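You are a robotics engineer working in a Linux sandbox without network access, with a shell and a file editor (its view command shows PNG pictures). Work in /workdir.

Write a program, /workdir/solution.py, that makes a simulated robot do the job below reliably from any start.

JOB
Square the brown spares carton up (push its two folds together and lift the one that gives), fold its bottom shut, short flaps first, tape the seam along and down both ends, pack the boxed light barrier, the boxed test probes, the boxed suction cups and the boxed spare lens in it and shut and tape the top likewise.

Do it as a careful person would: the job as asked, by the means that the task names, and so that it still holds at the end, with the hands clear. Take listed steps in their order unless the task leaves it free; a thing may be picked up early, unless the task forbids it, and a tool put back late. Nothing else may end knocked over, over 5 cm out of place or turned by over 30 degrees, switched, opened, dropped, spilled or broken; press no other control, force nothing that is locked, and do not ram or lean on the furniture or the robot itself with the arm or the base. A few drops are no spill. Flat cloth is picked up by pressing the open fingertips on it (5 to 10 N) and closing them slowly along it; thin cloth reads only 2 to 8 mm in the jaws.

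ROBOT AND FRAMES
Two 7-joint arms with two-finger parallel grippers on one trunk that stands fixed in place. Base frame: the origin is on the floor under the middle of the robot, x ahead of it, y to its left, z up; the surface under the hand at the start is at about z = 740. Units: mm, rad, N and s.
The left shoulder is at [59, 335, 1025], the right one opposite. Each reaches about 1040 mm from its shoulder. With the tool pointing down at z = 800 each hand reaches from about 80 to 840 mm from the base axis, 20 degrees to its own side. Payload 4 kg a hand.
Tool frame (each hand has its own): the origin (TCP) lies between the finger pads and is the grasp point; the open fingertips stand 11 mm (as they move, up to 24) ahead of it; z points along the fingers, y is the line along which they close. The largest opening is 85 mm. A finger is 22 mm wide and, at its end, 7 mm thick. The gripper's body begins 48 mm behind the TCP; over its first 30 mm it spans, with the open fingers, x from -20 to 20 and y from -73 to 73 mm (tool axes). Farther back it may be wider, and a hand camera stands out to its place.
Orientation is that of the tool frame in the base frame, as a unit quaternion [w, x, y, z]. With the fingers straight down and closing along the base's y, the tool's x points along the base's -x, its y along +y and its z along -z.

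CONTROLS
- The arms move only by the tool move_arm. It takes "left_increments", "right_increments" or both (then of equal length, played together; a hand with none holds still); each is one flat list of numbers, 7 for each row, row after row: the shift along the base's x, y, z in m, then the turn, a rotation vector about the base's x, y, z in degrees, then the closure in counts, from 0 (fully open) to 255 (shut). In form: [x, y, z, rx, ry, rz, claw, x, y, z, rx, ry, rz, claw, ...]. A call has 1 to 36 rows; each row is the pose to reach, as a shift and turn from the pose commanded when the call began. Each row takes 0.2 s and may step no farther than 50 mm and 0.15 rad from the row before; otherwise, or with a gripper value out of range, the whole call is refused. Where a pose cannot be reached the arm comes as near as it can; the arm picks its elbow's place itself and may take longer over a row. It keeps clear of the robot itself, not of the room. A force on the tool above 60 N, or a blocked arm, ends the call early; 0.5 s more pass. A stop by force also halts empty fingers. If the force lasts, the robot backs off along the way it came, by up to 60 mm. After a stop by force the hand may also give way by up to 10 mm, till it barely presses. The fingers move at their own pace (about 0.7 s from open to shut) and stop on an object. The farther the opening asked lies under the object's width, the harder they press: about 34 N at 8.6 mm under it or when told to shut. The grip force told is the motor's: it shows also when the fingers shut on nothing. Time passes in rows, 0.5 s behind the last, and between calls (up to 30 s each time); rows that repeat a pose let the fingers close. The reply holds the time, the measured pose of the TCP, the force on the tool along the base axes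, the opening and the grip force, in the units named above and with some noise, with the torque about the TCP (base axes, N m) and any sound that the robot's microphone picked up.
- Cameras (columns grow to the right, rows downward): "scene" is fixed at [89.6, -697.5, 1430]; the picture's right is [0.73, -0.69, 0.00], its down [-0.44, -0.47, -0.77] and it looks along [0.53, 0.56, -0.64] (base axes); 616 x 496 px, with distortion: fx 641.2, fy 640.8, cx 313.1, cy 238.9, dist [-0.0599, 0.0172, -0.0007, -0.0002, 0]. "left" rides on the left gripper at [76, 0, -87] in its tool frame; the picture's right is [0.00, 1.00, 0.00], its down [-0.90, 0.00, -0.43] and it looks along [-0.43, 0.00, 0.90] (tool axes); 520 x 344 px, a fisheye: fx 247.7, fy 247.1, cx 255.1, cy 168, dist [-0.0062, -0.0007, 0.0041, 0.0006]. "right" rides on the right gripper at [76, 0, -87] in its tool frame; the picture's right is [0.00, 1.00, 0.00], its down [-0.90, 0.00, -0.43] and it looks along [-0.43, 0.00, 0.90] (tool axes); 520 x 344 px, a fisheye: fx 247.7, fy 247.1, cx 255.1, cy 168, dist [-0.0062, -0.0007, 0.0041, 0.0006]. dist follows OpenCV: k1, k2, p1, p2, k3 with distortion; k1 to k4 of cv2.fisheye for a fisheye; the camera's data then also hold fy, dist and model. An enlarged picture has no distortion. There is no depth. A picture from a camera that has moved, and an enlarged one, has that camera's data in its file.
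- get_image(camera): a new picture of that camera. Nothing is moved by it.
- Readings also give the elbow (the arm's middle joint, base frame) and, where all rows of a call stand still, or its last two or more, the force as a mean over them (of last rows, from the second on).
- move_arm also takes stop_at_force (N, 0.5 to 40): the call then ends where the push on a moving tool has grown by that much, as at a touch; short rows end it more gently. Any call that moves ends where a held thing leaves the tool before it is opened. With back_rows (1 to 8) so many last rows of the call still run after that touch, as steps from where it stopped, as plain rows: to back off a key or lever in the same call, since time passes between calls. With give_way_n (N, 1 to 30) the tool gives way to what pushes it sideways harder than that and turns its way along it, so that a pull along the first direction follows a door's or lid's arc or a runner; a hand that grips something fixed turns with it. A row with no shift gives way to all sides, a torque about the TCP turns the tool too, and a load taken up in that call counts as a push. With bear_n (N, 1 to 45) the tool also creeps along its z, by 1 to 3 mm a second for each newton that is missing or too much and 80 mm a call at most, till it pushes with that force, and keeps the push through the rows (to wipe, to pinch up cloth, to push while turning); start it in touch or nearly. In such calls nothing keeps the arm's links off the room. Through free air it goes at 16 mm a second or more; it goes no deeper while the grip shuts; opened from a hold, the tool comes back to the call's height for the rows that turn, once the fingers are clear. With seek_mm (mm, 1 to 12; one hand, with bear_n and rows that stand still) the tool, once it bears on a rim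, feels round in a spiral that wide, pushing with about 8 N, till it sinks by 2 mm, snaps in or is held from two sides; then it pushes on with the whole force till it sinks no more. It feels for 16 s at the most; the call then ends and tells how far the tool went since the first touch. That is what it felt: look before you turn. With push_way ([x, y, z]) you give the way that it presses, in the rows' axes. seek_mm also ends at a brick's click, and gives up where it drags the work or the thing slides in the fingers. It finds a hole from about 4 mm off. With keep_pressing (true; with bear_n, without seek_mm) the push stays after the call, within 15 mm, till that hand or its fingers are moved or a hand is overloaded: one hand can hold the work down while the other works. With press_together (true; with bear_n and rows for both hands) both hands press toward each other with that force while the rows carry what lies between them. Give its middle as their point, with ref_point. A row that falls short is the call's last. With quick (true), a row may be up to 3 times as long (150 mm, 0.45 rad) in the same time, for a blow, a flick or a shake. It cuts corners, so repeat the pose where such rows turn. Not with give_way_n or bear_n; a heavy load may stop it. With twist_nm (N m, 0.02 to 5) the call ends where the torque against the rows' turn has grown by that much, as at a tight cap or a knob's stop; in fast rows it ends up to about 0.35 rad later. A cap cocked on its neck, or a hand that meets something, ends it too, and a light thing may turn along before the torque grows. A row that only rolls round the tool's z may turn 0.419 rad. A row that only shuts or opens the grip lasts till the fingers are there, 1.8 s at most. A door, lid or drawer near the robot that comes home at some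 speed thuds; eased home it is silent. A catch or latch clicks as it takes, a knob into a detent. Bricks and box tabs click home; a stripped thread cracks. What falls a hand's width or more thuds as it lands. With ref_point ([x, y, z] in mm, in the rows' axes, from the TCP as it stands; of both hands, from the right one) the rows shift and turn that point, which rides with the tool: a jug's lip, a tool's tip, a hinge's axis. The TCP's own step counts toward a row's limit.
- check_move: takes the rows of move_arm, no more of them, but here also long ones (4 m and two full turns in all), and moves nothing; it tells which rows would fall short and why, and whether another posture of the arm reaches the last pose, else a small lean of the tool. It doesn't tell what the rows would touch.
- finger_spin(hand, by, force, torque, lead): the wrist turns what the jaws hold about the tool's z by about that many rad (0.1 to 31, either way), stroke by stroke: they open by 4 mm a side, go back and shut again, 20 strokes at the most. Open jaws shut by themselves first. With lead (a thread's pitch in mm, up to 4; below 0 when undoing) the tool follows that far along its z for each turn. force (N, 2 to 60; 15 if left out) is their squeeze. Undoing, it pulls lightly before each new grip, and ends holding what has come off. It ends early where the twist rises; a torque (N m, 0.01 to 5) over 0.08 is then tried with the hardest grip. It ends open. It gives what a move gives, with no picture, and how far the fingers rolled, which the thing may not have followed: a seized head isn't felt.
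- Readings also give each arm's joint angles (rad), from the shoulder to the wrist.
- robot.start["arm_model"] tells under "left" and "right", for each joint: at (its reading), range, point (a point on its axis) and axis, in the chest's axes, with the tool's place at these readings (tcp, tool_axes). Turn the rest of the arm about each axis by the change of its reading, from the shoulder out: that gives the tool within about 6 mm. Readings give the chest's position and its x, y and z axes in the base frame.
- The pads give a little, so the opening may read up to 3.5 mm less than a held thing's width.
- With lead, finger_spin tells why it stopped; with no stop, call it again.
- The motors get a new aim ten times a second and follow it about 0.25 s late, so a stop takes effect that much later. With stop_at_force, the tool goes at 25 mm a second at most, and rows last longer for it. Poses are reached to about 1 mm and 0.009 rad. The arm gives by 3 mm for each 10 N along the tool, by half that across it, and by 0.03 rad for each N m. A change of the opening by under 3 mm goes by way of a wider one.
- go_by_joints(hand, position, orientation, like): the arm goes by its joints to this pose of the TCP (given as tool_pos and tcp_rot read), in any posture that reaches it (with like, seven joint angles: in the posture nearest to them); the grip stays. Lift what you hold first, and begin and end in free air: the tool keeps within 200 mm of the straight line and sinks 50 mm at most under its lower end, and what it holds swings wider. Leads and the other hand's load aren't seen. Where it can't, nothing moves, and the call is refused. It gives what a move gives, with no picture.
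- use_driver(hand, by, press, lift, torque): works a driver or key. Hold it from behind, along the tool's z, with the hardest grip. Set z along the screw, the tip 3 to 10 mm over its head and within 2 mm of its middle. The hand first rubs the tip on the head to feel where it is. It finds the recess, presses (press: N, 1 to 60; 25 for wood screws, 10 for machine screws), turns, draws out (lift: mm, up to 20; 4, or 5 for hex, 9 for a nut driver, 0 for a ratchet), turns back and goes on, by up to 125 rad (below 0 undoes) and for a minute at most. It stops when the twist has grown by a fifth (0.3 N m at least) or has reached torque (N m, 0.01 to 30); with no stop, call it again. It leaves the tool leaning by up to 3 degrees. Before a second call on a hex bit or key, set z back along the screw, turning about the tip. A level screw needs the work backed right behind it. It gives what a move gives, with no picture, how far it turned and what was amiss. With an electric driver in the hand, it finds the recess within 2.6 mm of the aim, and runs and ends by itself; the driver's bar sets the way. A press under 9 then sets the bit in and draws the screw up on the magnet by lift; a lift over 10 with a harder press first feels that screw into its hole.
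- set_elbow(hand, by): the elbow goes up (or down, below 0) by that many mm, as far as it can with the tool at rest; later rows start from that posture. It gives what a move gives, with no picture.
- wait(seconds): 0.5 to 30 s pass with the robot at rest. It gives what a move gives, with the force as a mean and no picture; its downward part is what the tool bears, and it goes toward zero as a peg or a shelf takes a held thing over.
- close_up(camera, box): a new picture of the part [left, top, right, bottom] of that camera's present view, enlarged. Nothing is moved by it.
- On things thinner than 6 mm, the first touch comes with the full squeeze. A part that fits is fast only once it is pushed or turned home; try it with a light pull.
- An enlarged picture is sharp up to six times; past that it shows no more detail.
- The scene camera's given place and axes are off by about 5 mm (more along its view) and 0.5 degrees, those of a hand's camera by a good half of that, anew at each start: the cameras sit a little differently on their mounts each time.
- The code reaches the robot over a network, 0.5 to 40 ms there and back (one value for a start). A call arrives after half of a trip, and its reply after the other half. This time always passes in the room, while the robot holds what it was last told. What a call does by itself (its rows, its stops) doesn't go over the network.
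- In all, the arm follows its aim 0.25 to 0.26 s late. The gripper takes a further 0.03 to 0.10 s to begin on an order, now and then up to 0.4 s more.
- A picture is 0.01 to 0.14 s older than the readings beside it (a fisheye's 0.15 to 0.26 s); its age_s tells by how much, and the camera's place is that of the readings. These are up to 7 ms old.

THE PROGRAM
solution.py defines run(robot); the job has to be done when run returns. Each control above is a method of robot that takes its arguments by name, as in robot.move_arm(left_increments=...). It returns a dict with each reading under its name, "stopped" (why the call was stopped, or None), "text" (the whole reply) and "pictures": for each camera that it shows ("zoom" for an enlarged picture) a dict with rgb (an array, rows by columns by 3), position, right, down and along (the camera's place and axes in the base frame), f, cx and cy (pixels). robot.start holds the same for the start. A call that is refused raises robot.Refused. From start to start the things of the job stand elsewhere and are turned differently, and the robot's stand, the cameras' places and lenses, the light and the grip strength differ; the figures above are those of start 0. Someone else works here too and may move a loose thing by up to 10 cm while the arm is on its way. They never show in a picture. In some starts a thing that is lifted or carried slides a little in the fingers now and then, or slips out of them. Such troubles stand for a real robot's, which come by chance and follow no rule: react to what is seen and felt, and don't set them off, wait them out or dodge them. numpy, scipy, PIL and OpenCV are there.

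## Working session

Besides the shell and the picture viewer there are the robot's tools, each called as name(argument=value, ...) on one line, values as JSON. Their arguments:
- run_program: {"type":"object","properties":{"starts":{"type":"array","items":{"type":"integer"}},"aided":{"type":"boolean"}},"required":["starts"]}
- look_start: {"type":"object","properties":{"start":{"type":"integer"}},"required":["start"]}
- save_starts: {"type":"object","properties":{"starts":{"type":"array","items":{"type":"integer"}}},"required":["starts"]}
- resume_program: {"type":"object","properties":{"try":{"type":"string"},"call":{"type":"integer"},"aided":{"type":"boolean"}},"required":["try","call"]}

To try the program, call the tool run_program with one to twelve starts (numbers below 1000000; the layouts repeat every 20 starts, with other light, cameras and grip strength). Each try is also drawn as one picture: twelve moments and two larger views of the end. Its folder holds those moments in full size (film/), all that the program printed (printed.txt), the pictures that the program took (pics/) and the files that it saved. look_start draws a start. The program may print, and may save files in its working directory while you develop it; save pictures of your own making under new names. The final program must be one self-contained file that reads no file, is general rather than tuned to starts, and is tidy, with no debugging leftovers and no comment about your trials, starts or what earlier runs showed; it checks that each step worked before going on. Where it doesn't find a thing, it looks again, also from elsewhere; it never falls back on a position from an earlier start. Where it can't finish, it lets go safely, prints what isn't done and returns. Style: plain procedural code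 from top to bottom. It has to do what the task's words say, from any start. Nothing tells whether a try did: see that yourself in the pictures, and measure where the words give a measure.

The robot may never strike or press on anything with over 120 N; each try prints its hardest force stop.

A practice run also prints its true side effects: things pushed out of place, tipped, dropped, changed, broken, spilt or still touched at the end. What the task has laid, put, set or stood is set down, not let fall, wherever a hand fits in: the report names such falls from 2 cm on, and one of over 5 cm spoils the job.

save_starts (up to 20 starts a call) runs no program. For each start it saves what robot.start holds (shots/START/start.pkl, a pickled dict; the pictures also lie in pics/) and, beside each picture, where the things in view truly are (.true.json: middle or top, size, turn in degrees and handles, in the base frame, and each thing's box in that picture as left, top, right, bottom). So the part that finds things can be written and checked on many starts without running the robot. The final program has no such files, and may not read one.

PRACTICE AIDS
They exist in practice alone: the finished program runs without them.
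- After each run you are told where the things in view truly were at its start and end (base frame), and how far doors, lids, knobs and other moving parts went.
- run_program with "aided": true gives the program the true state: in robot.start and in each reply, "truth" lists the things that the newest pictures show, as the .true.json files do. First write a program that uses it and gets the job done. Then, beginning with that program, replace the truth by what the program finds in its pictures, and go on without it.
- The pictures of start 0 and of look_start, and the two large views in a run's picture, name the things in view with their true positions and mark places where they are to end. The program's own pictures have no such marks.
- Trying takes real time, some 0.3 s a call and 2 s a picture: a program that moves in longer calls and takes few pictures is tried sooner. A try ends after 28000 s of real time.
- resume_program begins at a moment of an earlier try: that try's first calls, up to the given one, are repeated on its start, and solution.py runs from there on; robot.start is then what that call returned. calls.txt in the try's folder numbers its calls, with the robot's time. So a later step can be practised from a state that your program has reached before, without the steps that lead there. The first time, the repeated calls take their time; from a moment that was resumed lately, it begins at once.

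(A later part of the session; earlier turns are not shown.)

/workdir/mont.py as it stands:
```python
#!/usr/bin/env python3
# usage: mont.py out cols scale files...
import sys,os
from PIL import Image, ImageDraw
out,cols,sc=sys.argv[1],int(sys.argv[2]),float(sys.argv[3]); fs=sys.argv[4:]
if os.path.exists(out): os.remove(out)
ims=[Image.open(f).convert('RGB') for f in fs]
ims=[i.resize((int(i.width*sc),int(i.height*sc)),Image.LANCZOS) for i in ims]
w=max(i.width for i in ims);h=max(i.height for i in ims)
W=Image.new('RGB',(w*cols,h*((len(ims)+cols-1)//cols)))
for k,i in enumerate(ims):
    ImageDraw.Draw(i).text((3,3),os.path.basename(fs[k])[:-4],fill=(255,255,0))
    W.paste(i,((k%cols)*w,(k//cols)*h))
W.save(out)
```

```bash
cd /workdir; sed -n 421,900p prog/c_steps.py; cat prog/z_dev.py; cat sum.sh res.sh
```

```text
        view = look_into_carton()
        log('   share', share_of(view, box.colour, block(*box.size), place_in_carton(box)))  #dev
        state('packed')  #dev
    park("left")


# ---------------------------------------------------------------- folding the flaps

LID = 53.5


def short_flap(side, angle):
    """A frame on a short flap's hinge: z along the flap, y toward the robot's left while it stands."""
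    return at(0, side * 100, 46.5) @ turn(X, side * angle)


def long_flap(side, angle):
    """A frame on the hinge of the far (side 1) or near (side -1) long flap: z along the flap."""
    return at(side * 70, 0, 50.5) @ turn(Y, -side * angle)


def from_left(tilt):
    return aimed((0, -sin(tilt), -cos(tilt)), Y)


def left_on_short(angle, gap=0.0):
    edge = 11 * np.clip((angle + 5) / 20, 0, 1)
    radius = min(53, 40 / max(sin(angle), 0.1))
    return at(*placed(short_flap(1, angle), (-12, 3 + gap, radius))) @ from_left(70) @ at(-edge, 0, -19)


def right_on_short(angle, gap=0.0):
    """The open right hand astride the right short flap, its outer finger on the flap."""
    return at(*placed(short_flap(-1, angle), (-12, -3 - gap, 53))) @ aimed(-Z, X) @ at(0, -42.5, -11)


def left_pinching(angle, gap=0.0):
    return long_flap(1, angle) @ at(1.5, 92, 54) @ aimed((0, -1, -0.15), -Z) @ at(z=-gap)


def right_on_long(angle, gap=0.0):
    radius = np.interp(angle, [0, 100], [60, 42])
    return (at(*placed(long_flap(-1, angle), (-3 - gap, -25, radius))) @ aimed(-Z, X)
            @ at(-11 * np.clip((90 - angle) / 20, -1, 1), 0, -11))


def left_on_long(angle, gap=0.0):
    """The half-open left hand with its far finger on the far flap; it ends astride the seam."""
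    radius = np.interp(angle, [20, 97], [58, 42])
    return at(*placed(long_flap(1, angle), (3 + gap, 75, radius)) - 28 * X) @ from_left(55) @ at(-11, 0, -20)


def fold_short_flaps(carton):
    """Folds both short flaps and leaves the right hand holding them down."""
    set_opening("left", 60)
    set_opening("right", 85)
    left, right = left_on_short(0, 25), right_on_short(0, 20)
    fly(carton @ at(0, 30, 110) @ left, carton @ at(z=70) @ right)
    for hand in HANDS:
        raise_elbow(hand)
    stages = [(angle, min(angle, 49)) for angle in sweep(0, 95, 7)]
    stages += [(95, angle) for angle in sweep(49, 97, 7)[1:]]
    move([left] + [left_on_short(angle) for angle, _ in stages],
         [right] + [right_on_short(angle) for _, angle in stages], carton, step=[30] + [9] * len(stages))
    state('shorts')  #dev
    expect(l=85, r=85)  #dev
    set_opening("left", 64)
    move([at(0, 10, 25) @ left_on_short(95), at(0, 70, 45) @ left_on_short(95)], frame=carton, step=[10, 30])


def fold_long_flaps(carton):
    """Folds the long flaps over the held short ones, and leaves the left hand holding them down."""
    set_opening("left", 50)
    move([left_pinching(0, 70), left_pinching(0, 30), left_pinching(0)], frame=carton, step=[45, 30, 10])
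    grip("left", 0)
    state('pinched')  #dev
    move([left_pinching(angle) for angle in sweep(0, 52, 6)[1:]], frame=carton)
    state('52')  #dev
    expect(b=45)  #dev

    near = right_on_long(0, 20)
    path = [np.linalg.inv(carton) @ at(z=95) @ rig.aim["right"], at(z=40) @ near, near]
    path += [right_on_long(angle) for angle in sweep(0, 100, 6)]
    move(right=path, frame=carton, step=[25, 45, 45] + [8] * (len(path) - 3))
    state('near')  #dev

    move([left_pinching(angle) for angle in (46, 40, 34)], frame=carton)
    grip("left", 28)
    move(left_pinching(32, 60), frame=carton, step=12)
    set_opening("left", 55)
    path = [at(z=50) @ left_pinching(32, 60), at(z=30) @ left_on_long(20, 20), left_on_long(20, 20)]
    path += [left_on_long(angle) for angle in sweep(20, 97, 6)] + [at(z=-7) @ left_on_long(97)]
    move(path, frame=carton, step=[45] * 3 + [8] * (len(path) - 3))
    state('shut')  #dev
    move(right=[at(z=30) @ right_on_long(100), at(0, -60, 170) @ right_on_long(100)], frame=carton, step=[10, 45])
    state('held')  #dev
    expect(b=80, f=80)  #dev


def shut(middle):
    """Folds the flaps of the upper end, with the carton's middle at a height over the table."""
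    carton = bench.carton
    dev.end = 'b' if middle > 100 else 't'  #dev
    look_down_on_carton(middle + 121)
    fold_short_flaps(carton.pose @ at(z=middle))
    carton.shape, carton.form = half_shut_carton(middle), ()
    move(carton.pose @ eye((0, 0, middle + 10), 380, Y, (0, -1, -1)))
    if not refit(snapshot("left"), carton):
        raise Failure("the short flaps are not down")
    fold_long_flaps(carton.pose @ at(z=middle))
    carton.shape, carton.form = standing_carton(middle + LID), (90,)
    move(right=carton.pose @ eye((0, -30, middle + LID), 260, X))
    if not refit(snapshot("right"), carton):
        raise Failure("the long flaps are not down")


# ---------------------------------------------------------------- taping

# The gun's frame: x from the handle to the roller, y to the blade's side, z up as it lies.
ROLLER = np.array([141.5, -50.5, 29])
GUN_GRASP = at(-55, -17, 31) @ aimed((sin(42), 0, -cos(42)), -X)
GUN_OUTLINE = [block(140, 26, 0, -85, -17), block(112, 112, 0, 35, 10), block(80, 80, 0, 115, -25)]


def holds_gun():
    return 17 < opening("right") < 27


def look_at_gun():
    set_opening("right", 85)
    locate("right", bench.gun, lambda pose: pose @ eye((-35, 0, 50), 240, -Y))


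def handy_place(pose):
    """The nearest free place for the gun at which the right arm can take it without folding up."""
    hand = [block(70, 40, 0, -175, -17), block(50, 130, 0, -95, -17)]
    changes = sorted(np.mgrid[0:150:10, 0:-50:-10, 0:35:5].reshape(3, -1).T, key=lambda change: abs(change) @ (1, 1, 3))
    for x, y, yaw in changes:
        place = at(x, y) @ pose @ at(35, 10) @ turn(Z, yaw) @ at(-35, -10)
        if (np.linalg.norm(from_shoulder("right", place @ GUN_GRASP)) > 272
                and bench.free[filled([placed(place, part) for part in GUN_OUTLINE + hand]) > 0].all()):
            log('   handy', x, y, yaw)  #dev
            return place
    raise Failure("there is no room to take the tape gun")


def drag_gun(goal):
    """Takes the gun's handle from above and slides the gun to a pose."""
    grasp = at(-60, -17, 31) @ aimed(-Z, X)
    start = bench.gun.pose
    set_opening("right", 52)
    fly(right=at(z=70) @ start @ grasp)
    move(right=[at(z=25) @ start @ grasp, start @ grasp], step=[25, 10])
    grip("right", 0)
    if holds_gun():
        move(right=[at(z=1) @ pose @ grasp for pose in (start, goal)], step=12, swing=0.05)
        bench.gun.pose = goal
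    grip("right", 52)
    move(right=at(z=70) @ rig.aim["right"], step=25)
    state('dragged')  #dev


def take_gun():
    gun = bench.gun
    look_at_gun()
    bench.gun_home = gun.pose
    for _ in range(4):
        if np.linalg.norm(from_shoulder("right", gun.pose @ GUN_GRASP)) < 260:
            drag_gun(handy_place(gun.pose))
        else:
            grasp = gun.pose @ GUN_GRASP
            set_opening("right", 52)
            travel(right=at(z=130) @ grasp)
            raise_elbow("right")
            move(right=[at(z=25) @ grasp, grasp], step=[45, 10])
            grip("right", 0)
            if holds_gun():
                bench.held["right"] = gun
                move(right=[at(z=40) @ grasp, at(z=250) @ grasp], step=[10, 45])
                state('gun up', 'right'); joints()  #dev
                return
            grip("right", 52)
        look_at_gun()
    raise Failure("the tape gun can't be picked up")


def return_gun():
    gun = bench.gun
    grasp = gun.pose @ GUN_GRASP
    move(right=[at(z=250) @ grasp, at(z=25) @ grasp], step=[45, 30])
    move(right=at(z=-8) @ grasp, step=5, touch=5)
    grip("right", 52)
    del bench.held["right"]
    move(right=[at(z=40) @ rig.aim["right"], at(z=230) @ rig.aim["right"]], step=[15, 45])
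    state('gun back'); joints()  #dev
    for _ in range(3):
        look_at_gun()
        if apart(gun.pose, bench.gun_home) < 20 and abs(wrapped(heading(gun.pose) - heading(bench.gun_home))) < 10:
            return
        drag_gun(bench.gun_home)


def rolling(along, height, lean):
    """The tool's pose with the roller's axle at a place on the seam's plane; a positive lean trails."""
    upright = rotated(np.c_[-Z, -Y, -X])
    return at(0, along, height) @ turn(X, lean) @ upright @ at(*-ROLLER) @ GUN_GRASP


def roll(carton, poses, **options):
    """Moves the gun while the left hand holds the carton."""
    loosen("left")
    move(np.linalg.inv(carton) @ rig.aim["left"] @ at(z=1), poses, carton, **options)


def start_tape(carton):
    """Presses the tape's end on the right wall and rolls up to the edge."""
    move(right=[rolling(-190, 90, 45), rolling(-135, 0, 45)], frame=carton)
    rig.sounds = []
    dev.heard = 0  #dev
    for lean in dev.leans:
        roll(carton, [rolling(-125, 0, lean), rolling(-105, 0, lean), rolling(-107, 30, lean)], step=[20, 5, 5])
        state('start %d' % lean)  #dev
        if "rip" in rig.sounds:
            return
        move(right=rolling(-125, 30, lean), frame=carton, step=9)
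    raise Failure("the tape does not stick")


def run_tape(carton):
    """Runs one strip up the right end, along the seam and down the left end, and cuts it."""
    hold = np.linalg.inv(carton) @ rig.aim["left"]
    start_tape(carton)
    path = [rolling(-108, 50, 45)]
    for angle in sweep(0, 90, 7):
        radius = np.interp(angle, [0, 30, 90], [7, 12, 12])
        path.append(rolling(-103 - radius * cos(angle), LID + radius * sin(angle), 45 - angle * 2 / 3))
    path += [rolling(-97, LID + 7, -15)]
    roll(carton, path, step=10)
    state('corner')  #dev
    roll(carton, rolling(15, LID + 7, -10), step=9)
    state('middle')  #dev

    steady = at(40, -15, LID) @ turn(Z, -40) @ from_left(55) @ at(-11, 0, -20)
    waiting = at(150, 130, LID + 50) @ turn(Z, -40) @ from_left(55) @ at(-11, 0, -20)
    loosen("left")
    move([at(z=27) @ hold, at(40, 70, 47) @ hold, waiting], frame=carton, step=[8, 30, 45])
    set_opening("left", 56)
    raise_elbow("left", -80)
    log('   swing', elbow_swing('left'))  #dev
    if elbow_swing("left") < 0:
        raise_elbow("left")
    move(right=rolling(92, LID + 7, -30), frame=carton, step=9)
    state('end'); joints()  #dev
    raise_elbow("right")
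    move([at(z=25) @ steady, at(z=-12) @ steady], frame=carton, step=[45, 7])
    state('steady'); joints()  #dev

    path = []
    for angle in sweep(0, 90, 7):
        radius = np.interp(angle, [0, 30, 60, 90], [8, 11, 10, 5])
        path.append(rolling(103 + radius * sin(angle), LID + radius * cos(angle), -35 - angle * 17 / 90))
    roll(carton, path + [rolling(107, 0, -52)], step=[10] * len(path) + [5])
    state('last wall')  #dev
    for lean in (-40, -30, -20, -10, 0):
        blade = 25 * cos(lean) + 11.5 * sin(lean)
        roll(carton, rolling(103 + max(blade, 12) - 5, 0, lean), step=5, swing=0.06)
        state('cut %d' % lean)  #dev
        if "snap" in rig.sounds:
            break
    roll(carton, [at(0, 30, 10) @ np.linalg.inv(carton) @ rig.aim["right"], rolling(160, 130, -20)], step=[8, 30])
    loosen("left")
    move([at(z=25) @ steady, at(0, 100, 150) @ waiting], frame=carton, step=[8, 45])
    state('free', 'scene')  #dev


def tape(middle):
    take_gun()
    run_tape(bench.carton.pose @ at(z=middle))
    return_gun()
    park("left", "right")
    view = look_down_on_carton(middle + LID)
    log('   tape share', share_of(view, "orange", block(20, 190, middle + LID), bench.carton.pose))  #dev


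# ---------------------------------------------------------------- the job

def run(robot):
    connect(robot)
    steps = [("find the things", find_things),
             ("square the carton up", square_up),
             ("fold the bottom shut", lambda: shut(UPSIDE_DOWN)),
             ("tape the bottom", lambda: tape(UPSIDE_DOWN)),
             ("turn the carton over", turn_over),
             ("pack the boxes", pack),
             ("fold the top shut", lambda: shut(UPRIGHT)),
             ("tape the top", lambda: tape(UPRIGHT))]
    for index, (name, step) in enumerate(steps):
        try:
            log('STEP', name)  #dev
            step()
        except (Failure, robot.Refused) as trouble:
            state('FAILED', 'scene'); joints(str(trouble)[:200])  #dev
            print(f"Stopped: {trouble}. Not done: {', '.join(name for name, _ in steps[index:])}.")
            return
    park(*HANDS)
    print("The carton is packed, shut and taped.")


import pickle, glob, builtins, time
from PIL import Image
np.set_printoptions(precision=1, suppress=True, linewidth=220)
_log = open('log.txt', 'w')
dev = SimpleNamespace(n=0, truth={}, fresh=[], pics=True, heard=0, end='b', fits=[], npic=2)
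def log(*a): builtins.print(*a, file=_log, flush=True)
class Counted:
    def __init__(s, r): s.r = r; s.Refused = r.Refused; s.start = r.start
    def __getattr__(s, k):
        def f(**kw):
            dev.n += 1
            r = getattr(s.r, k)(**kw)
            if r.get('truth') and k == 'get_image':
                dev.fresh = r['truth']; dev.truth.update({t['name']: t for t in r['truth']})
            return r
        return f
def ab(n): return ''.join(w[0] for w in n[20:].replace(' flap', '').split())
def state(tag, cam=None):
    s = ''
    if cam: rig.robot.get_image(camera=cam)
    if dev.aided and tag in dev.tags:
        if cam != 'scene': rig.robot.get_image(camera='scene')
        c = dev.truth.get('brown spares carton') or {}
        s = '%s %s %s %s' % ([int(v) for v in c.get('centre', [])], c.get('yaw'), c.get('tilt'), ' '.join(sorted('%s=%.0f' % (ab(t['name']), t['now']) for t in dev.fresh if 'now' in t and 'carton' in t['name'] and abs(t['now']) > 2 and ab(t['name']) not in ('bw', 'rw'))))
    else: dev.fresh = []
    snd = rig.sounds[dev.heard:]; dev.heard = len(rig.sounds)
    log('%-9s t%.0f #%d' % (tag, rig.reply['clock'], dev.n), s, 'F', force('left'), force('right'), 'w %.0f %.0f' % (opening('left'), opening('right')), {k: snd.count(k) for k in set(snd)} or '')
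dev.tags = ('45', '95', 'shorts', '52', 'held', 'free', 'FAILED')
def joints(tag=''):
    log('   q', tag, *[np.degrees(rig.reply[h + '_joint angles']).round().astype(int) for h in HANDS])
def expect(**least):
    for t in dev.fresh:
        k = ab(t['name'])
        if 'now' in t and k[1:] == dev.end and t['now'] < least.get(k[0], -99): log('   UNEXPECTED', k, t['now'])
def dev_fit(thing, found, view):
    s = ''; t = dev.truth.get({'tape gun': 'red tape gun', 'carton': 'brown spares carton'}.get(thing.name, thing.name))
    if t and view is not None and not any(f['name'] == t['name'] for f in dev.fresh): t = None
    if t:
        c, yaw, per = np.array(t['centre'][:2]), t['yaw'], 90
        if thing.name == 'carton':
            th = dev.truth.get('brown spares carton left wall', {'now': 90})['now']; P = found.pose
            yaw = heading(P) + wrapped(yaw - heading(P), 90); M = at(*c, 0) @ turn(Z, yaw)
            if t['tilt'] < 45: cands = [placed(M, (0, s_ * 70 * cos(th), 0))[:2] for s_ in (1, -1)]
            else: cands = [placed(M, (s_ * 71.5, -70 * cos(th), 0))[:2] for s_ in (1, -1)]
            c = min(cands, key=lambda p: np.linalg.norm(p - spot(P)[:2])); s = ' th %.0f' % th
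        s = 'err %s %.1f' % (spot(found.pose)[:2] - c, wrapped(heading(found.pose) - yaw, per)) + s
    log('   fit t%.0f %s' % (rig.reply['clock'], thing.name[-9:]), spot(found.pose)[:2].round(), '%.1f' % heading(found.pose), np.array(found.form) if len(found.form) else '', 'q%.2f' % found.quality, s)
    if view is not None:
        dev.fits.append(dict(name=thing.name, given=list(view.picture['position']), position=view.position, parts=thing.shape(*found.form), pose=found.pose, guess=thing.pose, q=found.quality, colour=thing.colour))
        pickle.dump(dev.fits, open('fits.pkl', 'wb'))
def dev_map(area):
    o = np.zeros(area.shape + (3,), np.uint8); o[bench.free > 0] = 0, 110, 120; o[area > 0] += np.uint8([90, 0, 0])
    for t in (*bench.boxes, bench.gun): o[footprint(t) > 0] = dict(blue=(0, 0, 255), yellow=(255, 255, 0), green=(0, 255, 0), white=(255, 255, 255), red=(255, 0, 0))[t.colour]
    Image.fromarray(o.transpose(1, 0, 2)[::-1, ::-1]).save('map.png')
def variant(n):
    import fcntl
    with open('/workdir/variant.cnt', 'r+') as f:
        fcntl.flock(f, fcntl.LOCK_EX); k = int(f.read() or 0); f.seek(0); f.write(str(k + 1)); f.truncate()
    log('VARIANT', k % n); return k % n
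dev.leans = [(62, 54, 46, 38, 30), (18, 27, 36, 45, 54)][variant(2)]
_run = run
def run(robot):
    dev.aided = bool(robot.start.get('truth')); dev.truth = {t['name']: t for t in robot.start.get('truth') or []}
    _run(Counted(robot))
#!/bin/bash
# usage: [R=run] [S=start] [T=tail] [G=grep] sum.sh : logs without the routine lines
cd /workdir; n=${R:+$(printf %03d $R)}; n=${n:-$(ls runs | tail -1 | cut -c1-3)}
for d in $(ls -d runs/${n}_start${S:-*}); do
echo "=== $d $(date +%T) $(tail -1 $d/calls.txt)"
grep -vE "q9.00|as much as was asked|^   (print|room|press|calibrated|touch)|^(pressed|gripped|put down|squeezed|down|pinched|near|shut|alone) |fit .* q(0.[7-9]|1.0)" $d/log.txt | grep -E "${G:-.}" | tail -n ${T:-200} | sed -E 's/ +/ /g; s/\[ /[/g; s/approached as far as the arm can: //; s/\(1 is at the shoulder\)//; s/the commanded pose is now the measured one//; s/([0-9])\.[0-9]([] ])/\1\2/g; s/([0-9])\.([] ])/\1\2/g' | cut -c1-${W:-170}
grep -v "^The carton" $d/printed.txt | tail -n 1 | cut -c1-150
done
#!/bin/bash
# usage: [R=run] [S=start] [T=tail] [G=grep] res.sh [npics cols scale] : logs of a run (default the last)
cd /workdir; n=${R:+$(printf %03d $R)}; n=${n:-$(ls runs | tail -1 | cut -c1-3)}
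for d in $(ls -d runs/${n}_start${S:-*}); do
echo "=== $d $(date +%T) $(tail -1 $d/calls.txt)"; cat $d/log.txt 2>/dev/null | grep -E "${G:-.}" | tail -n ${T:-200} | sed -E 's/ +/ /g; s/\[ /[/g' | cut -c1-${W:-200}; tail -n 1 $d/printed.txt | cut -c1-300
done
[ -n "$1" ] && ./mont.py v/a.png ${2:-3} ${3:-0.8} $(ls $d/pics/*.png | tail -$1)
true
```

```bash
cd /workdir; ls runs | tail -12; R=48 S=24 W=220 ./res.sh
```

```text
043_start34
044_start24
045_start34
046_start21
046_start24
046_start26
046_start34
047_start21
048_start21
048_start24
048_start26
048_start34
=== runs/048_start24 07:08:33 236 451.9 s get_image
VARIANT 0
STEP find the things
 fit t14 tape gun [440. -552.] 10.0 q9.00 err [1. 14.] 0.0
 fit t14 carton [464. -236.] 10.0 q9.00 err [-2.3 3.7] -1.0 th 2
 fit t14 t barrier [320. 12.] -60.0 q9.00 err [5. 2.] -7.0
 fit t14 st probes [460. 160.] -80.0 q9.00 err [3. 2.] -3.0
 fit t14 tion cups [508. 40.] -10.0 q9.00 err [1. 2.] 1.0
 fit t14 pare lens [636. 88.] 40.0 q9.00 err [-1. 5.] 3.0
 fit t20 tape gun [442. -568.] 9.8 q0.98 err [3.3 -2. ] -0.2
 fit t28 tape gun [436. -565.] 9.7 q0.89 err [-3. 0.8] -0.3
 calibrated right [-1.4 3.1]
 fit t33 st probes [458. 157.] -77.2 q0.85 err [0.9 -0.9] -0.2
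 fit t41 st probes [459. 162.] -76.8 q0.85 err [2.1 3.9] 0.2
 calibrated left [-2.5 -0.6]
 fit t52 carton [466. -239.] 10.9 q0.97 err [-0.7 0.3] -0.1 th 2
 print 0.0 0.357
 plan 664.0 [439. -260.] [470. -260.] [450. -190.]
STEP square the carton up
 fit t60 t barrier [316. 11.] -52.8 q0.94 err [1. 1.5] 0.2
gripped t65 #51 F [-1.1 0.6 1.1] [0.3 -0.3 -0.2] w 45 85 
 room 67.15039 [316. 44.]
 stop: stopped in row 6 (left hand): the force on the tool changed by as much as was asked; the commanded pose now lies on the row's line, as far along as the tool got F [0.5 -0.3 0.1] [-0.1 -0.8 0. ]
put down t73 #56 F [-1.3 -0.3 1.3] [-0.3 0.3 0.2] w 55 85 
 fit t82 tion cups [508. 38.] -10.8 q0.82 err [0.8 0.5] 0.2
gripped t87 #66 F [0.3 0.2 0.7] [-0.3 -0.7 0.3] w 39 85 
 room 64.0 [552. 132.]
 stop: stopped in row 6 (left hand): the force on the tool changed by as much as was asked; the commanded pose now lies on the row's line, as far along as the tool got F [-0.8 -0.3 0.1] [0.2 0.6 0.4]
put down t96 #71 F [0.1 -0.2 -0.4] [0.8 -0.3 0.5] w 50 85 
 fit t104 carton [466. -239.] 11.0 q0.97 err [-0.6 0.3] -0.0 th 2
 print 0.0 0.342
 fit t132 carton [471. -257.] 0.6 q0.96 err [-0.4 -0.3] -0.4 th 2
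 print 0.0 0.331
45 t151 #98 [471, -188, 742] -89.0 0 lw=44 F [2.3 4.6 4.3] [-1.2 -6.7 3.5] w 48 48 
95 t156 #100 [465, -187, 748] -91.0 3 lw=97 F [-1.3 6.2 12. ] [-0.2 -2.1 0.5] w 52 52 
 fit t168 carton [469. -187.] -0.8 [77.7] q0.96 err [1.2 2.6] 0.2 th 75
squeezed t180 #112 F [0. 18.8 2.4] [-0.1 -17.2 0.3] w 46 46 
down t186 #113 F [-0.5 21.6 1.5] [1.7 -19.1 5.1] w 45 46 
squeezed t190 #115 F [-0.2 19.9 2.6] [0.7 -18.7 -0.6] w 45 45 
down t193 #116 F [-5. 18.8 7.6] [4.5 -20. 3.7] w 46 45 
STEP fold the bottom shut
 fit t203 carton [452. -189.] 13.7 [94.3] q0.93 err [-1.1 0.5] -0.3 th 86
shorts t217 #127 [390, -227, 862] -75.0 90 lb=92 lw=89 rb=92 F [1. -1.6 2.4] [1.2 -1.5 5.4] w 60 85 
 fit t223 carton [465. -210.] 17.5 q0.80 err [6.7 -1.3] 2.5 th 89
pinched t228 #133 F [-0.3 0.9 0.3] [0.6 -1.3 4.3] w 4 85 
52 t230 #135 [392, -227, 861] -73.0 90 bb=51 lb=91 lw=87 rb=91 F [0.1 2.3 0.1] [1. -0.6 3.5] w 4 86 
near t236 #136 F [3.3 1.2 -1. ] [-3.2 -2.4 9.3] w 4 86 
shut t246 #140 F [-1.9 -0.1 16.5] [0.2 -1. 7.5] w 56 86 
held t249 #142 [399, -230, 861] -72.0 90 bb=90 bt=2 fb=90 lb=90 lw=88 rb=90 F [-1.7 0.9 16.4] [-0.2 -0.3 0.8] w 56 85 
 fit t251 carton [467. -210.] 18.3 [94.4] q0.93 err [-0.4 0.2] 0.3 th 88
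STEP tape the bottom
 fit t258 tape gun [439. -566.] 9.8 q1.00 err [0.1 -0.5] -0.2
gun up t270 #157 F [-2.8 2.2 17.1] [0.8 0.3 -4.4] w 56 22 
 q [25 33 -14 120 -127 30 -21] [-52 10 17 118 -54 57 -69]
start 62 t280 #159 F [-2.1 4.1 15.8] [1.1 -6.2 -5.3] w 61 22 {'rip': 1}
corner t288 #160 F [-2.1 3.8 15.4] [0.9 -2.1 -0.9] w 66 22 {'rip': 2}
middle t293 #161 F [-3.4 6.2 16. ] [0.1 -1.3 5.7] w 69 22 {'rip': 2}
 swing 54.855816935481556
end t303 #164 F [-0.6 0.3 0. ] [0.8 -0.7 5.4] w 71 22 {'rip': 2}
 q [-10 65 -61 60 -3 69 -92] [-50 -44 -74 112 -13 34 2]
steady t310 #166 F [0.1 1.4 13.5] [-0.6 -0.2 6.7] w 57 22 
 q [6 68 -58 63 -4 52 -97] [-76 -9 -138 112 59 55 -64]
last wall t316 #167 F [-0.8 0.2 14.2] [0.6 1.6 10.5] w 61 33 {'rip': 2}
cut -40 t320 #168 F [0. 0.7 11.7] [0.2 1.4 11.7] w 65 36 
cut -30 t322 #169 F [-0.8 -0.5 13.2] [0.1 1.9 12.2] w 69 38 
cut -20 t325 #170 F [-0.8 2.1 14.2] [0.8 0.2 11.3] w 73 38 {'snap': 1}
free t332 #173 [394, -224, 861] -69.0 90 bb=90 fb=90 lb=90 lw=88 rb=90 F [-0.2 0.5 -0.1] [0.1 0.4 -4.7] w 81 22 
 stop: stopped in row 7 (right hand): the force on the tool changed by as much as was asked; the commanded pose now lies on the row's line, as far along as the tool got F [0. 1. 0.6] [0. 0.1 -2.6]
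gun back t344 #177 F [0.9 0.3 -0.3] [0.1 -0.1 -0.9] w 81 52 
 q [-21 51 -64 58 -10 85 -96] [-110 79 -121 119 70 68 171]
 fit t353 tape gun [450. -566.] 8.3 q0.98 err [-1. -0.] 0.3
 fit t365 carton [460. -199.] 21.7 [94.4] q0.88 err [-1.3 1.2] 0.7 th 88
 tape share 0.32043698
STEP turn the carton over
 fit t367 carton [460. -199.] 21.7 [95.1] q0.88 err [-1. 1.1] 0.7 th 88
squeezed t381 #200 F [-9.2 18. 2.9] [8.9 -18.8 0.5] w 45 45 
 stop: stopped in row 9 (left hand): the held thing left the tool; the commanded pose is now the measured one F [-0.3 2.2 0.1] [0.1 -0.5 1.4]
down t384 #202 F [-1.6 18. 5.9] [0.6 -17.9 9.9] w 46 45 
 stop: stopped in row 13 (right hand): the held thing left the tool; the commanded pose is now the measured one F [0.2 1.2 0.1] [1.2 -2.5 0.5]
squeezed t391 #205 F [-1. 19.3 2.8] [0.3 -20.5 1.3] w 46 45 
down t396 #206 F [-1.4 23.1 9.5] [4.2 -18.8 7.5] w 46 47 
squeezed t402 #208 F [0.6 19.6 3.2] [-3. -19.6 4.4] w 45 46 
down t408 #209 F [1. 21.1 4.3] [-0.7 -20.8 6.9] w 45 46 
squeezed t412 #211 F [-0.9 18.7 3.8] [-0.7 -19. 0.4] w 45 45 
down t415 #212 F [-2.9 20.7 6. ] [2.5 -21.4 2.1] w 45 45 
STEP pack the boxes
 fit t430 carton [455. -187.] 9.0 [88.5] q0.90 err [2. 1.7] 0.0 th 88
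 fit t436 t barrier [316. 44.] -52.6 q0.94 err [1.7 1.1] 0.4
gripped t441 #229 F [-0.5 -0.2 0.3] [-0.2 0.4 0.3] w 46 48 
 stop: stopped in row 7 (left hand): the held thing left the tool; the commanded pose is now the measured one F [0. 0.3 0.2] [-0.9 0.5 0.6]
entry t452 #235 F [-0.6 -0.4 -0.5] [-1. 0.7 0. ] w 39 48 {'thud': 1}
FAILED t452 #236 [523, -176, 792] -81.0 90 bb=90 fb=90 lw=88 rb=90 F [-0.6 -0.4 -0.5] [-1. 0.7 0. ] w 39 48 
 q the boxed light barrier does not go in [54 38 12 73 -28 52 50] [-53 17 -37 76 10 90 17]
Stopped: the boxed light barrier does not go in. Not done: pack the boxes, fold the top shut, tape the top.
```

```bash
cd /workdir; ls runs/048_start24 runs/048_start24/film; tail -14 runs/048_start24/calls.txt; cat runs/048_start24/printed.txt | tail; for s in 21 26 34; do R=48 S=$s G="fit.*carton|^45|^95|swing|share|FAILED|gun up|^   q" W=200 ./res.sh; done
```

```text
runs/048_start24:
calls.txt
film
film.png
fits.pkl
log.txt
map.png
pics
printed.txt
solution.py

runs/048_start24/film:
00_0s.png
01_25s.png
02_54s.png
03_77s.png
04_101s.png
05_134s.png
06_164s.png
07_209s.png
08_246s.png
09_296s.png
10_390s.png
11_452s.png
223 434.2 s move_arm
224 435.5 s move_arm
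225 436.5 s wait
226 436.5 s get_image
227 437.7 s move_arm
228 439.6 s move_arm
229 441.2 s move_arm
230 442.4 s move_arm
231 444.6 s move_arm
232 448.1 s move_arm
233 449.9 s move_arm
234 450.8 s move_arm
235 451.9 s move_arm
236 451.9 s get_image
Stopped: the boxed light barrier does not go in. Not done: pack the boxes, fold the top shut, tape the top.
=== runs/048_start21 07:08:39 169 278.2 s get_image
 fit t12 carton [428. -276.] 20.0 q9.00 err [2.7 -2.8] 4.0 th 2
 fit t53 carton [426. -275.] 16.5 q0.91 err [1.1 -1.5] 0.5 th 2
 fit t124 carton [426. -275.] 16.6 q0.90 err [0.7 -1.8] 0.6 th 2
 fit t150 carton [467. -261.] 1.3 q0.84 err [2.3 -1.5] 0.3 th 2
45 t169 #112 [464, -191, 742] -89.0 0 lw=44 F [1. 3.7 0.1] [-0.7 -6. 2.7] w 48 47 
95 t174 #114 [459, -191, 748] -90.0 3 lw=99 F [-0.1 3.7 5.7] [-0.4 -0.6 0.4] w 52 52 
 fit t186 carton [459. -194.] -0.1 [78.5] q0.96 err [-3.7 0.5] 0.9 th 75
 fit t220 carton [452. -187.] 13.5 [99.4] q0.85 err [0.5 1.1] 1.5 th 87
 fit t237 carton [457. -204.] 14.8 q0.88 err [1.8 -4.2] 1.8 th 90
 fit t267 carton [464. -200.] 16.3 [98.3] q0.83 err [1.7 -1. ] 0.3 th 88
FAILED t278 #169 [396, -217, 861] -74.0 90 bb=90 bt=4 fb=90 ft=-4 lb=90 lw=88 rb=90 F [-2.6 1.5 27.4] [-0.6 0.9 0.4] w 57 52 
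 q right hand out of reach, approached as far as the arm can: row 1 (row 1: joint 1 at its end (1 is at the shoulder); short by 13.0 mm and 0.122 rad) [26 33 -10 119 -118 34 -26] [-175 -52 -89 120 -82
Stopped: right hand out of reach, approached as far as the arm can: row 1 (row 1: joint 1 at its end (1 is at the shoulder); short by 13.0 mm and 0.122 rad). Not done: tape the bottom, turn the carton over, pack the boxes, fold the top shut, tape the top.
=== runs/048_start26 07:08:39 207 375.4 s get_image
 fit t11 carton [448. -188.] -90.0 q9.00 err [-3. 0.] 0.0 th 2
 fit t51 carton [455. -187.] -89.9 q0.99 err [4. 1.] 0.1 th 2
 fit t98 carton [455. -186.] 90.6 q1.00 err [4.3 1.5] 0.6 th 2
 fit t144 carton [474. -222.] 9.3 q0.95 err [2.1 -0.1] 0.3 th 2
 fit t170 carton [473. -225.] 1.9 q0.94 err [2.3 -1. ] 0.9 th 2
45 t188 #115 [469, -154, 742] -88.0 0 lw=44 F [1.2 4.9 1.6] [0.7 -5.9 2.5] w 47 47 
95 t192 #117 [465, -154, 748] -90.0 3 lw=98 F [-0.3 5.1 10.3] [0.3 -1.5 1.1] w 52 52 
 fit t203 carton [467. -158.] -1.0 [77.6] q0.96 err [-1.1 -0.6] 0.0 th 75
 fit t236 carton [451. -190.] 14.0 [92.9] q0.92 err [1.7 0.8] 0.0 th 87
 fit t253 carton [453. -207.] 15.7 q0.87 err [0. -3.5] 0.7 th 89
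 fit t280 carton [457. -202.] 17.2 [91.3] q0.97 err [1.3 0.2] 0.2 th 88
gun up t317 #189 F [-1.1 1.5 14.8] [0.7 0.2 -4.4] w 56 22 
 q [31 32 -5 120 -120 36 -27] [-40 6 36 123 -51 65 -61]
 swing -54.77233958722765
 q [17 51 14 63 -63 91 -61] [-49 -42 -78 111 -4 37 -9]
 q [33 55 10 65 -69 74 -64] [-95 -8 -161 112 61 60 -68]
FAILED t375 #207 [386, -231, 861] -69.0 90 bb=90 fb=90 lb=90 lw=88 rb=90 F [2. 0.2 2. ] [-0.2 -0.2 -3.5] w 69 22 
 q stopped in row 2 (left hand): the arm was blocked; the commanded pose is now the measured one [29 55 1 66 -63 69 -66] [-78 -21 -144 103 52 59 -65]
Stopped: stopped in row 2 (left hand): the arm was blocked; the commanded pose is now the measured one. Not done: tape the bottom, turn the carton over, pack the boxes, fold the top shut, tape the top.
=== runs/048_start34 07:08:39 190 352.9 s get_image
 fit t14 carton [376. -84.] -10.0 q9.00 err [-4.1 0.9] 4.0 th 2
 fit t56 carton [379. -86.] -14.4 q0.93 err [-1.5 -0.7] -0.4 th 2
 fit t111 carton [379. -85.] -14.3 q0.94 err [-1.5 -0.3] -0.3 th 2
 fit t135 carton [463. -122.] 0.7 q0.92 err [-0.2 -1.1] -0.3 th 2
45 t152 #98 [462, -51, 742] -89.0 0 lw=43 F [-1.2 3.4 0.9] [-0.6 -3.6 0.6] w 48 47 
95 t157 #100 [461, -53, 750] -95.0 4 lw=94 F [3. 1.6 7.2] [-0.5 -1.3 1.2] w 44 52 
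 fit t168 carton [465. -54.] -3.0 [78.7] q0.90 err [0.6 3.2] 0.0 th 74
 fit t203 carton [450. -151.] 14.7 [91.9] q0.87 err [0.7 -1.9] -0.3 th 86
 fit t219 carton [454. -169.] 14.2 q0.86 err [-0.5 -2.8] -0.8 th 89
 fit t247 carton [457. -165.] 15.4 [93.1] q0.89 err [-0.1 1.1] 0.4 th 89
gun up t287 #172 F [-0.8 1. 16.2] [0. 0.6 -3.8] w 57 22 
 q [23 31 -7 123 -114 38 -28] [-30 5 36 123 -47 71 -55]
 swing 57.46217529061994
 q [-14 66 -64 59 0 75 -91] [-55 -37 -93 103 13 43 -28]
 q [1 69 -62 67 0 54 -96] [-103 -14 -172 104 59 65 -68]
FAILED t353 #190 [389, -186, 861] -72.0 90 fb=90 lb=90 lw=89 rb=90 F [0.4 -0.3 0.5] [-0.4 -0.9 -5.2] w 73 22 
 q right hand out of reach, approached as far as the arm can: row 1 (row 1: joint 2, 6, 7 at its end (1 is at the shoulder); short by 15.0 mm and 0.017 rad) [-23 55 -69 53 -5 93 -96] [-78 126 -152 136
Stopped: right hand out of reach, approached as far as the arm can: row 1 (row 1: joint 2, 6, 7 at its end (1 is at the shoulder); short by 15.0 mm and 0.017 rad). Not done: tape the bottom, turn the carton over, pack the boxes, fold the top shut, tape the top.
```

```bash
cd /workdir; ls runs/048_start24/pics | tail -5; ./mont.py v/a.png 3 0.9 runs/048_start24/film/11_452s.png $(ls runs/048_start24/pics/*.png | tail -4)
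```

```text
259_left.png
265_left.json
265_left.png
275_scene.json
275_scene.png
```

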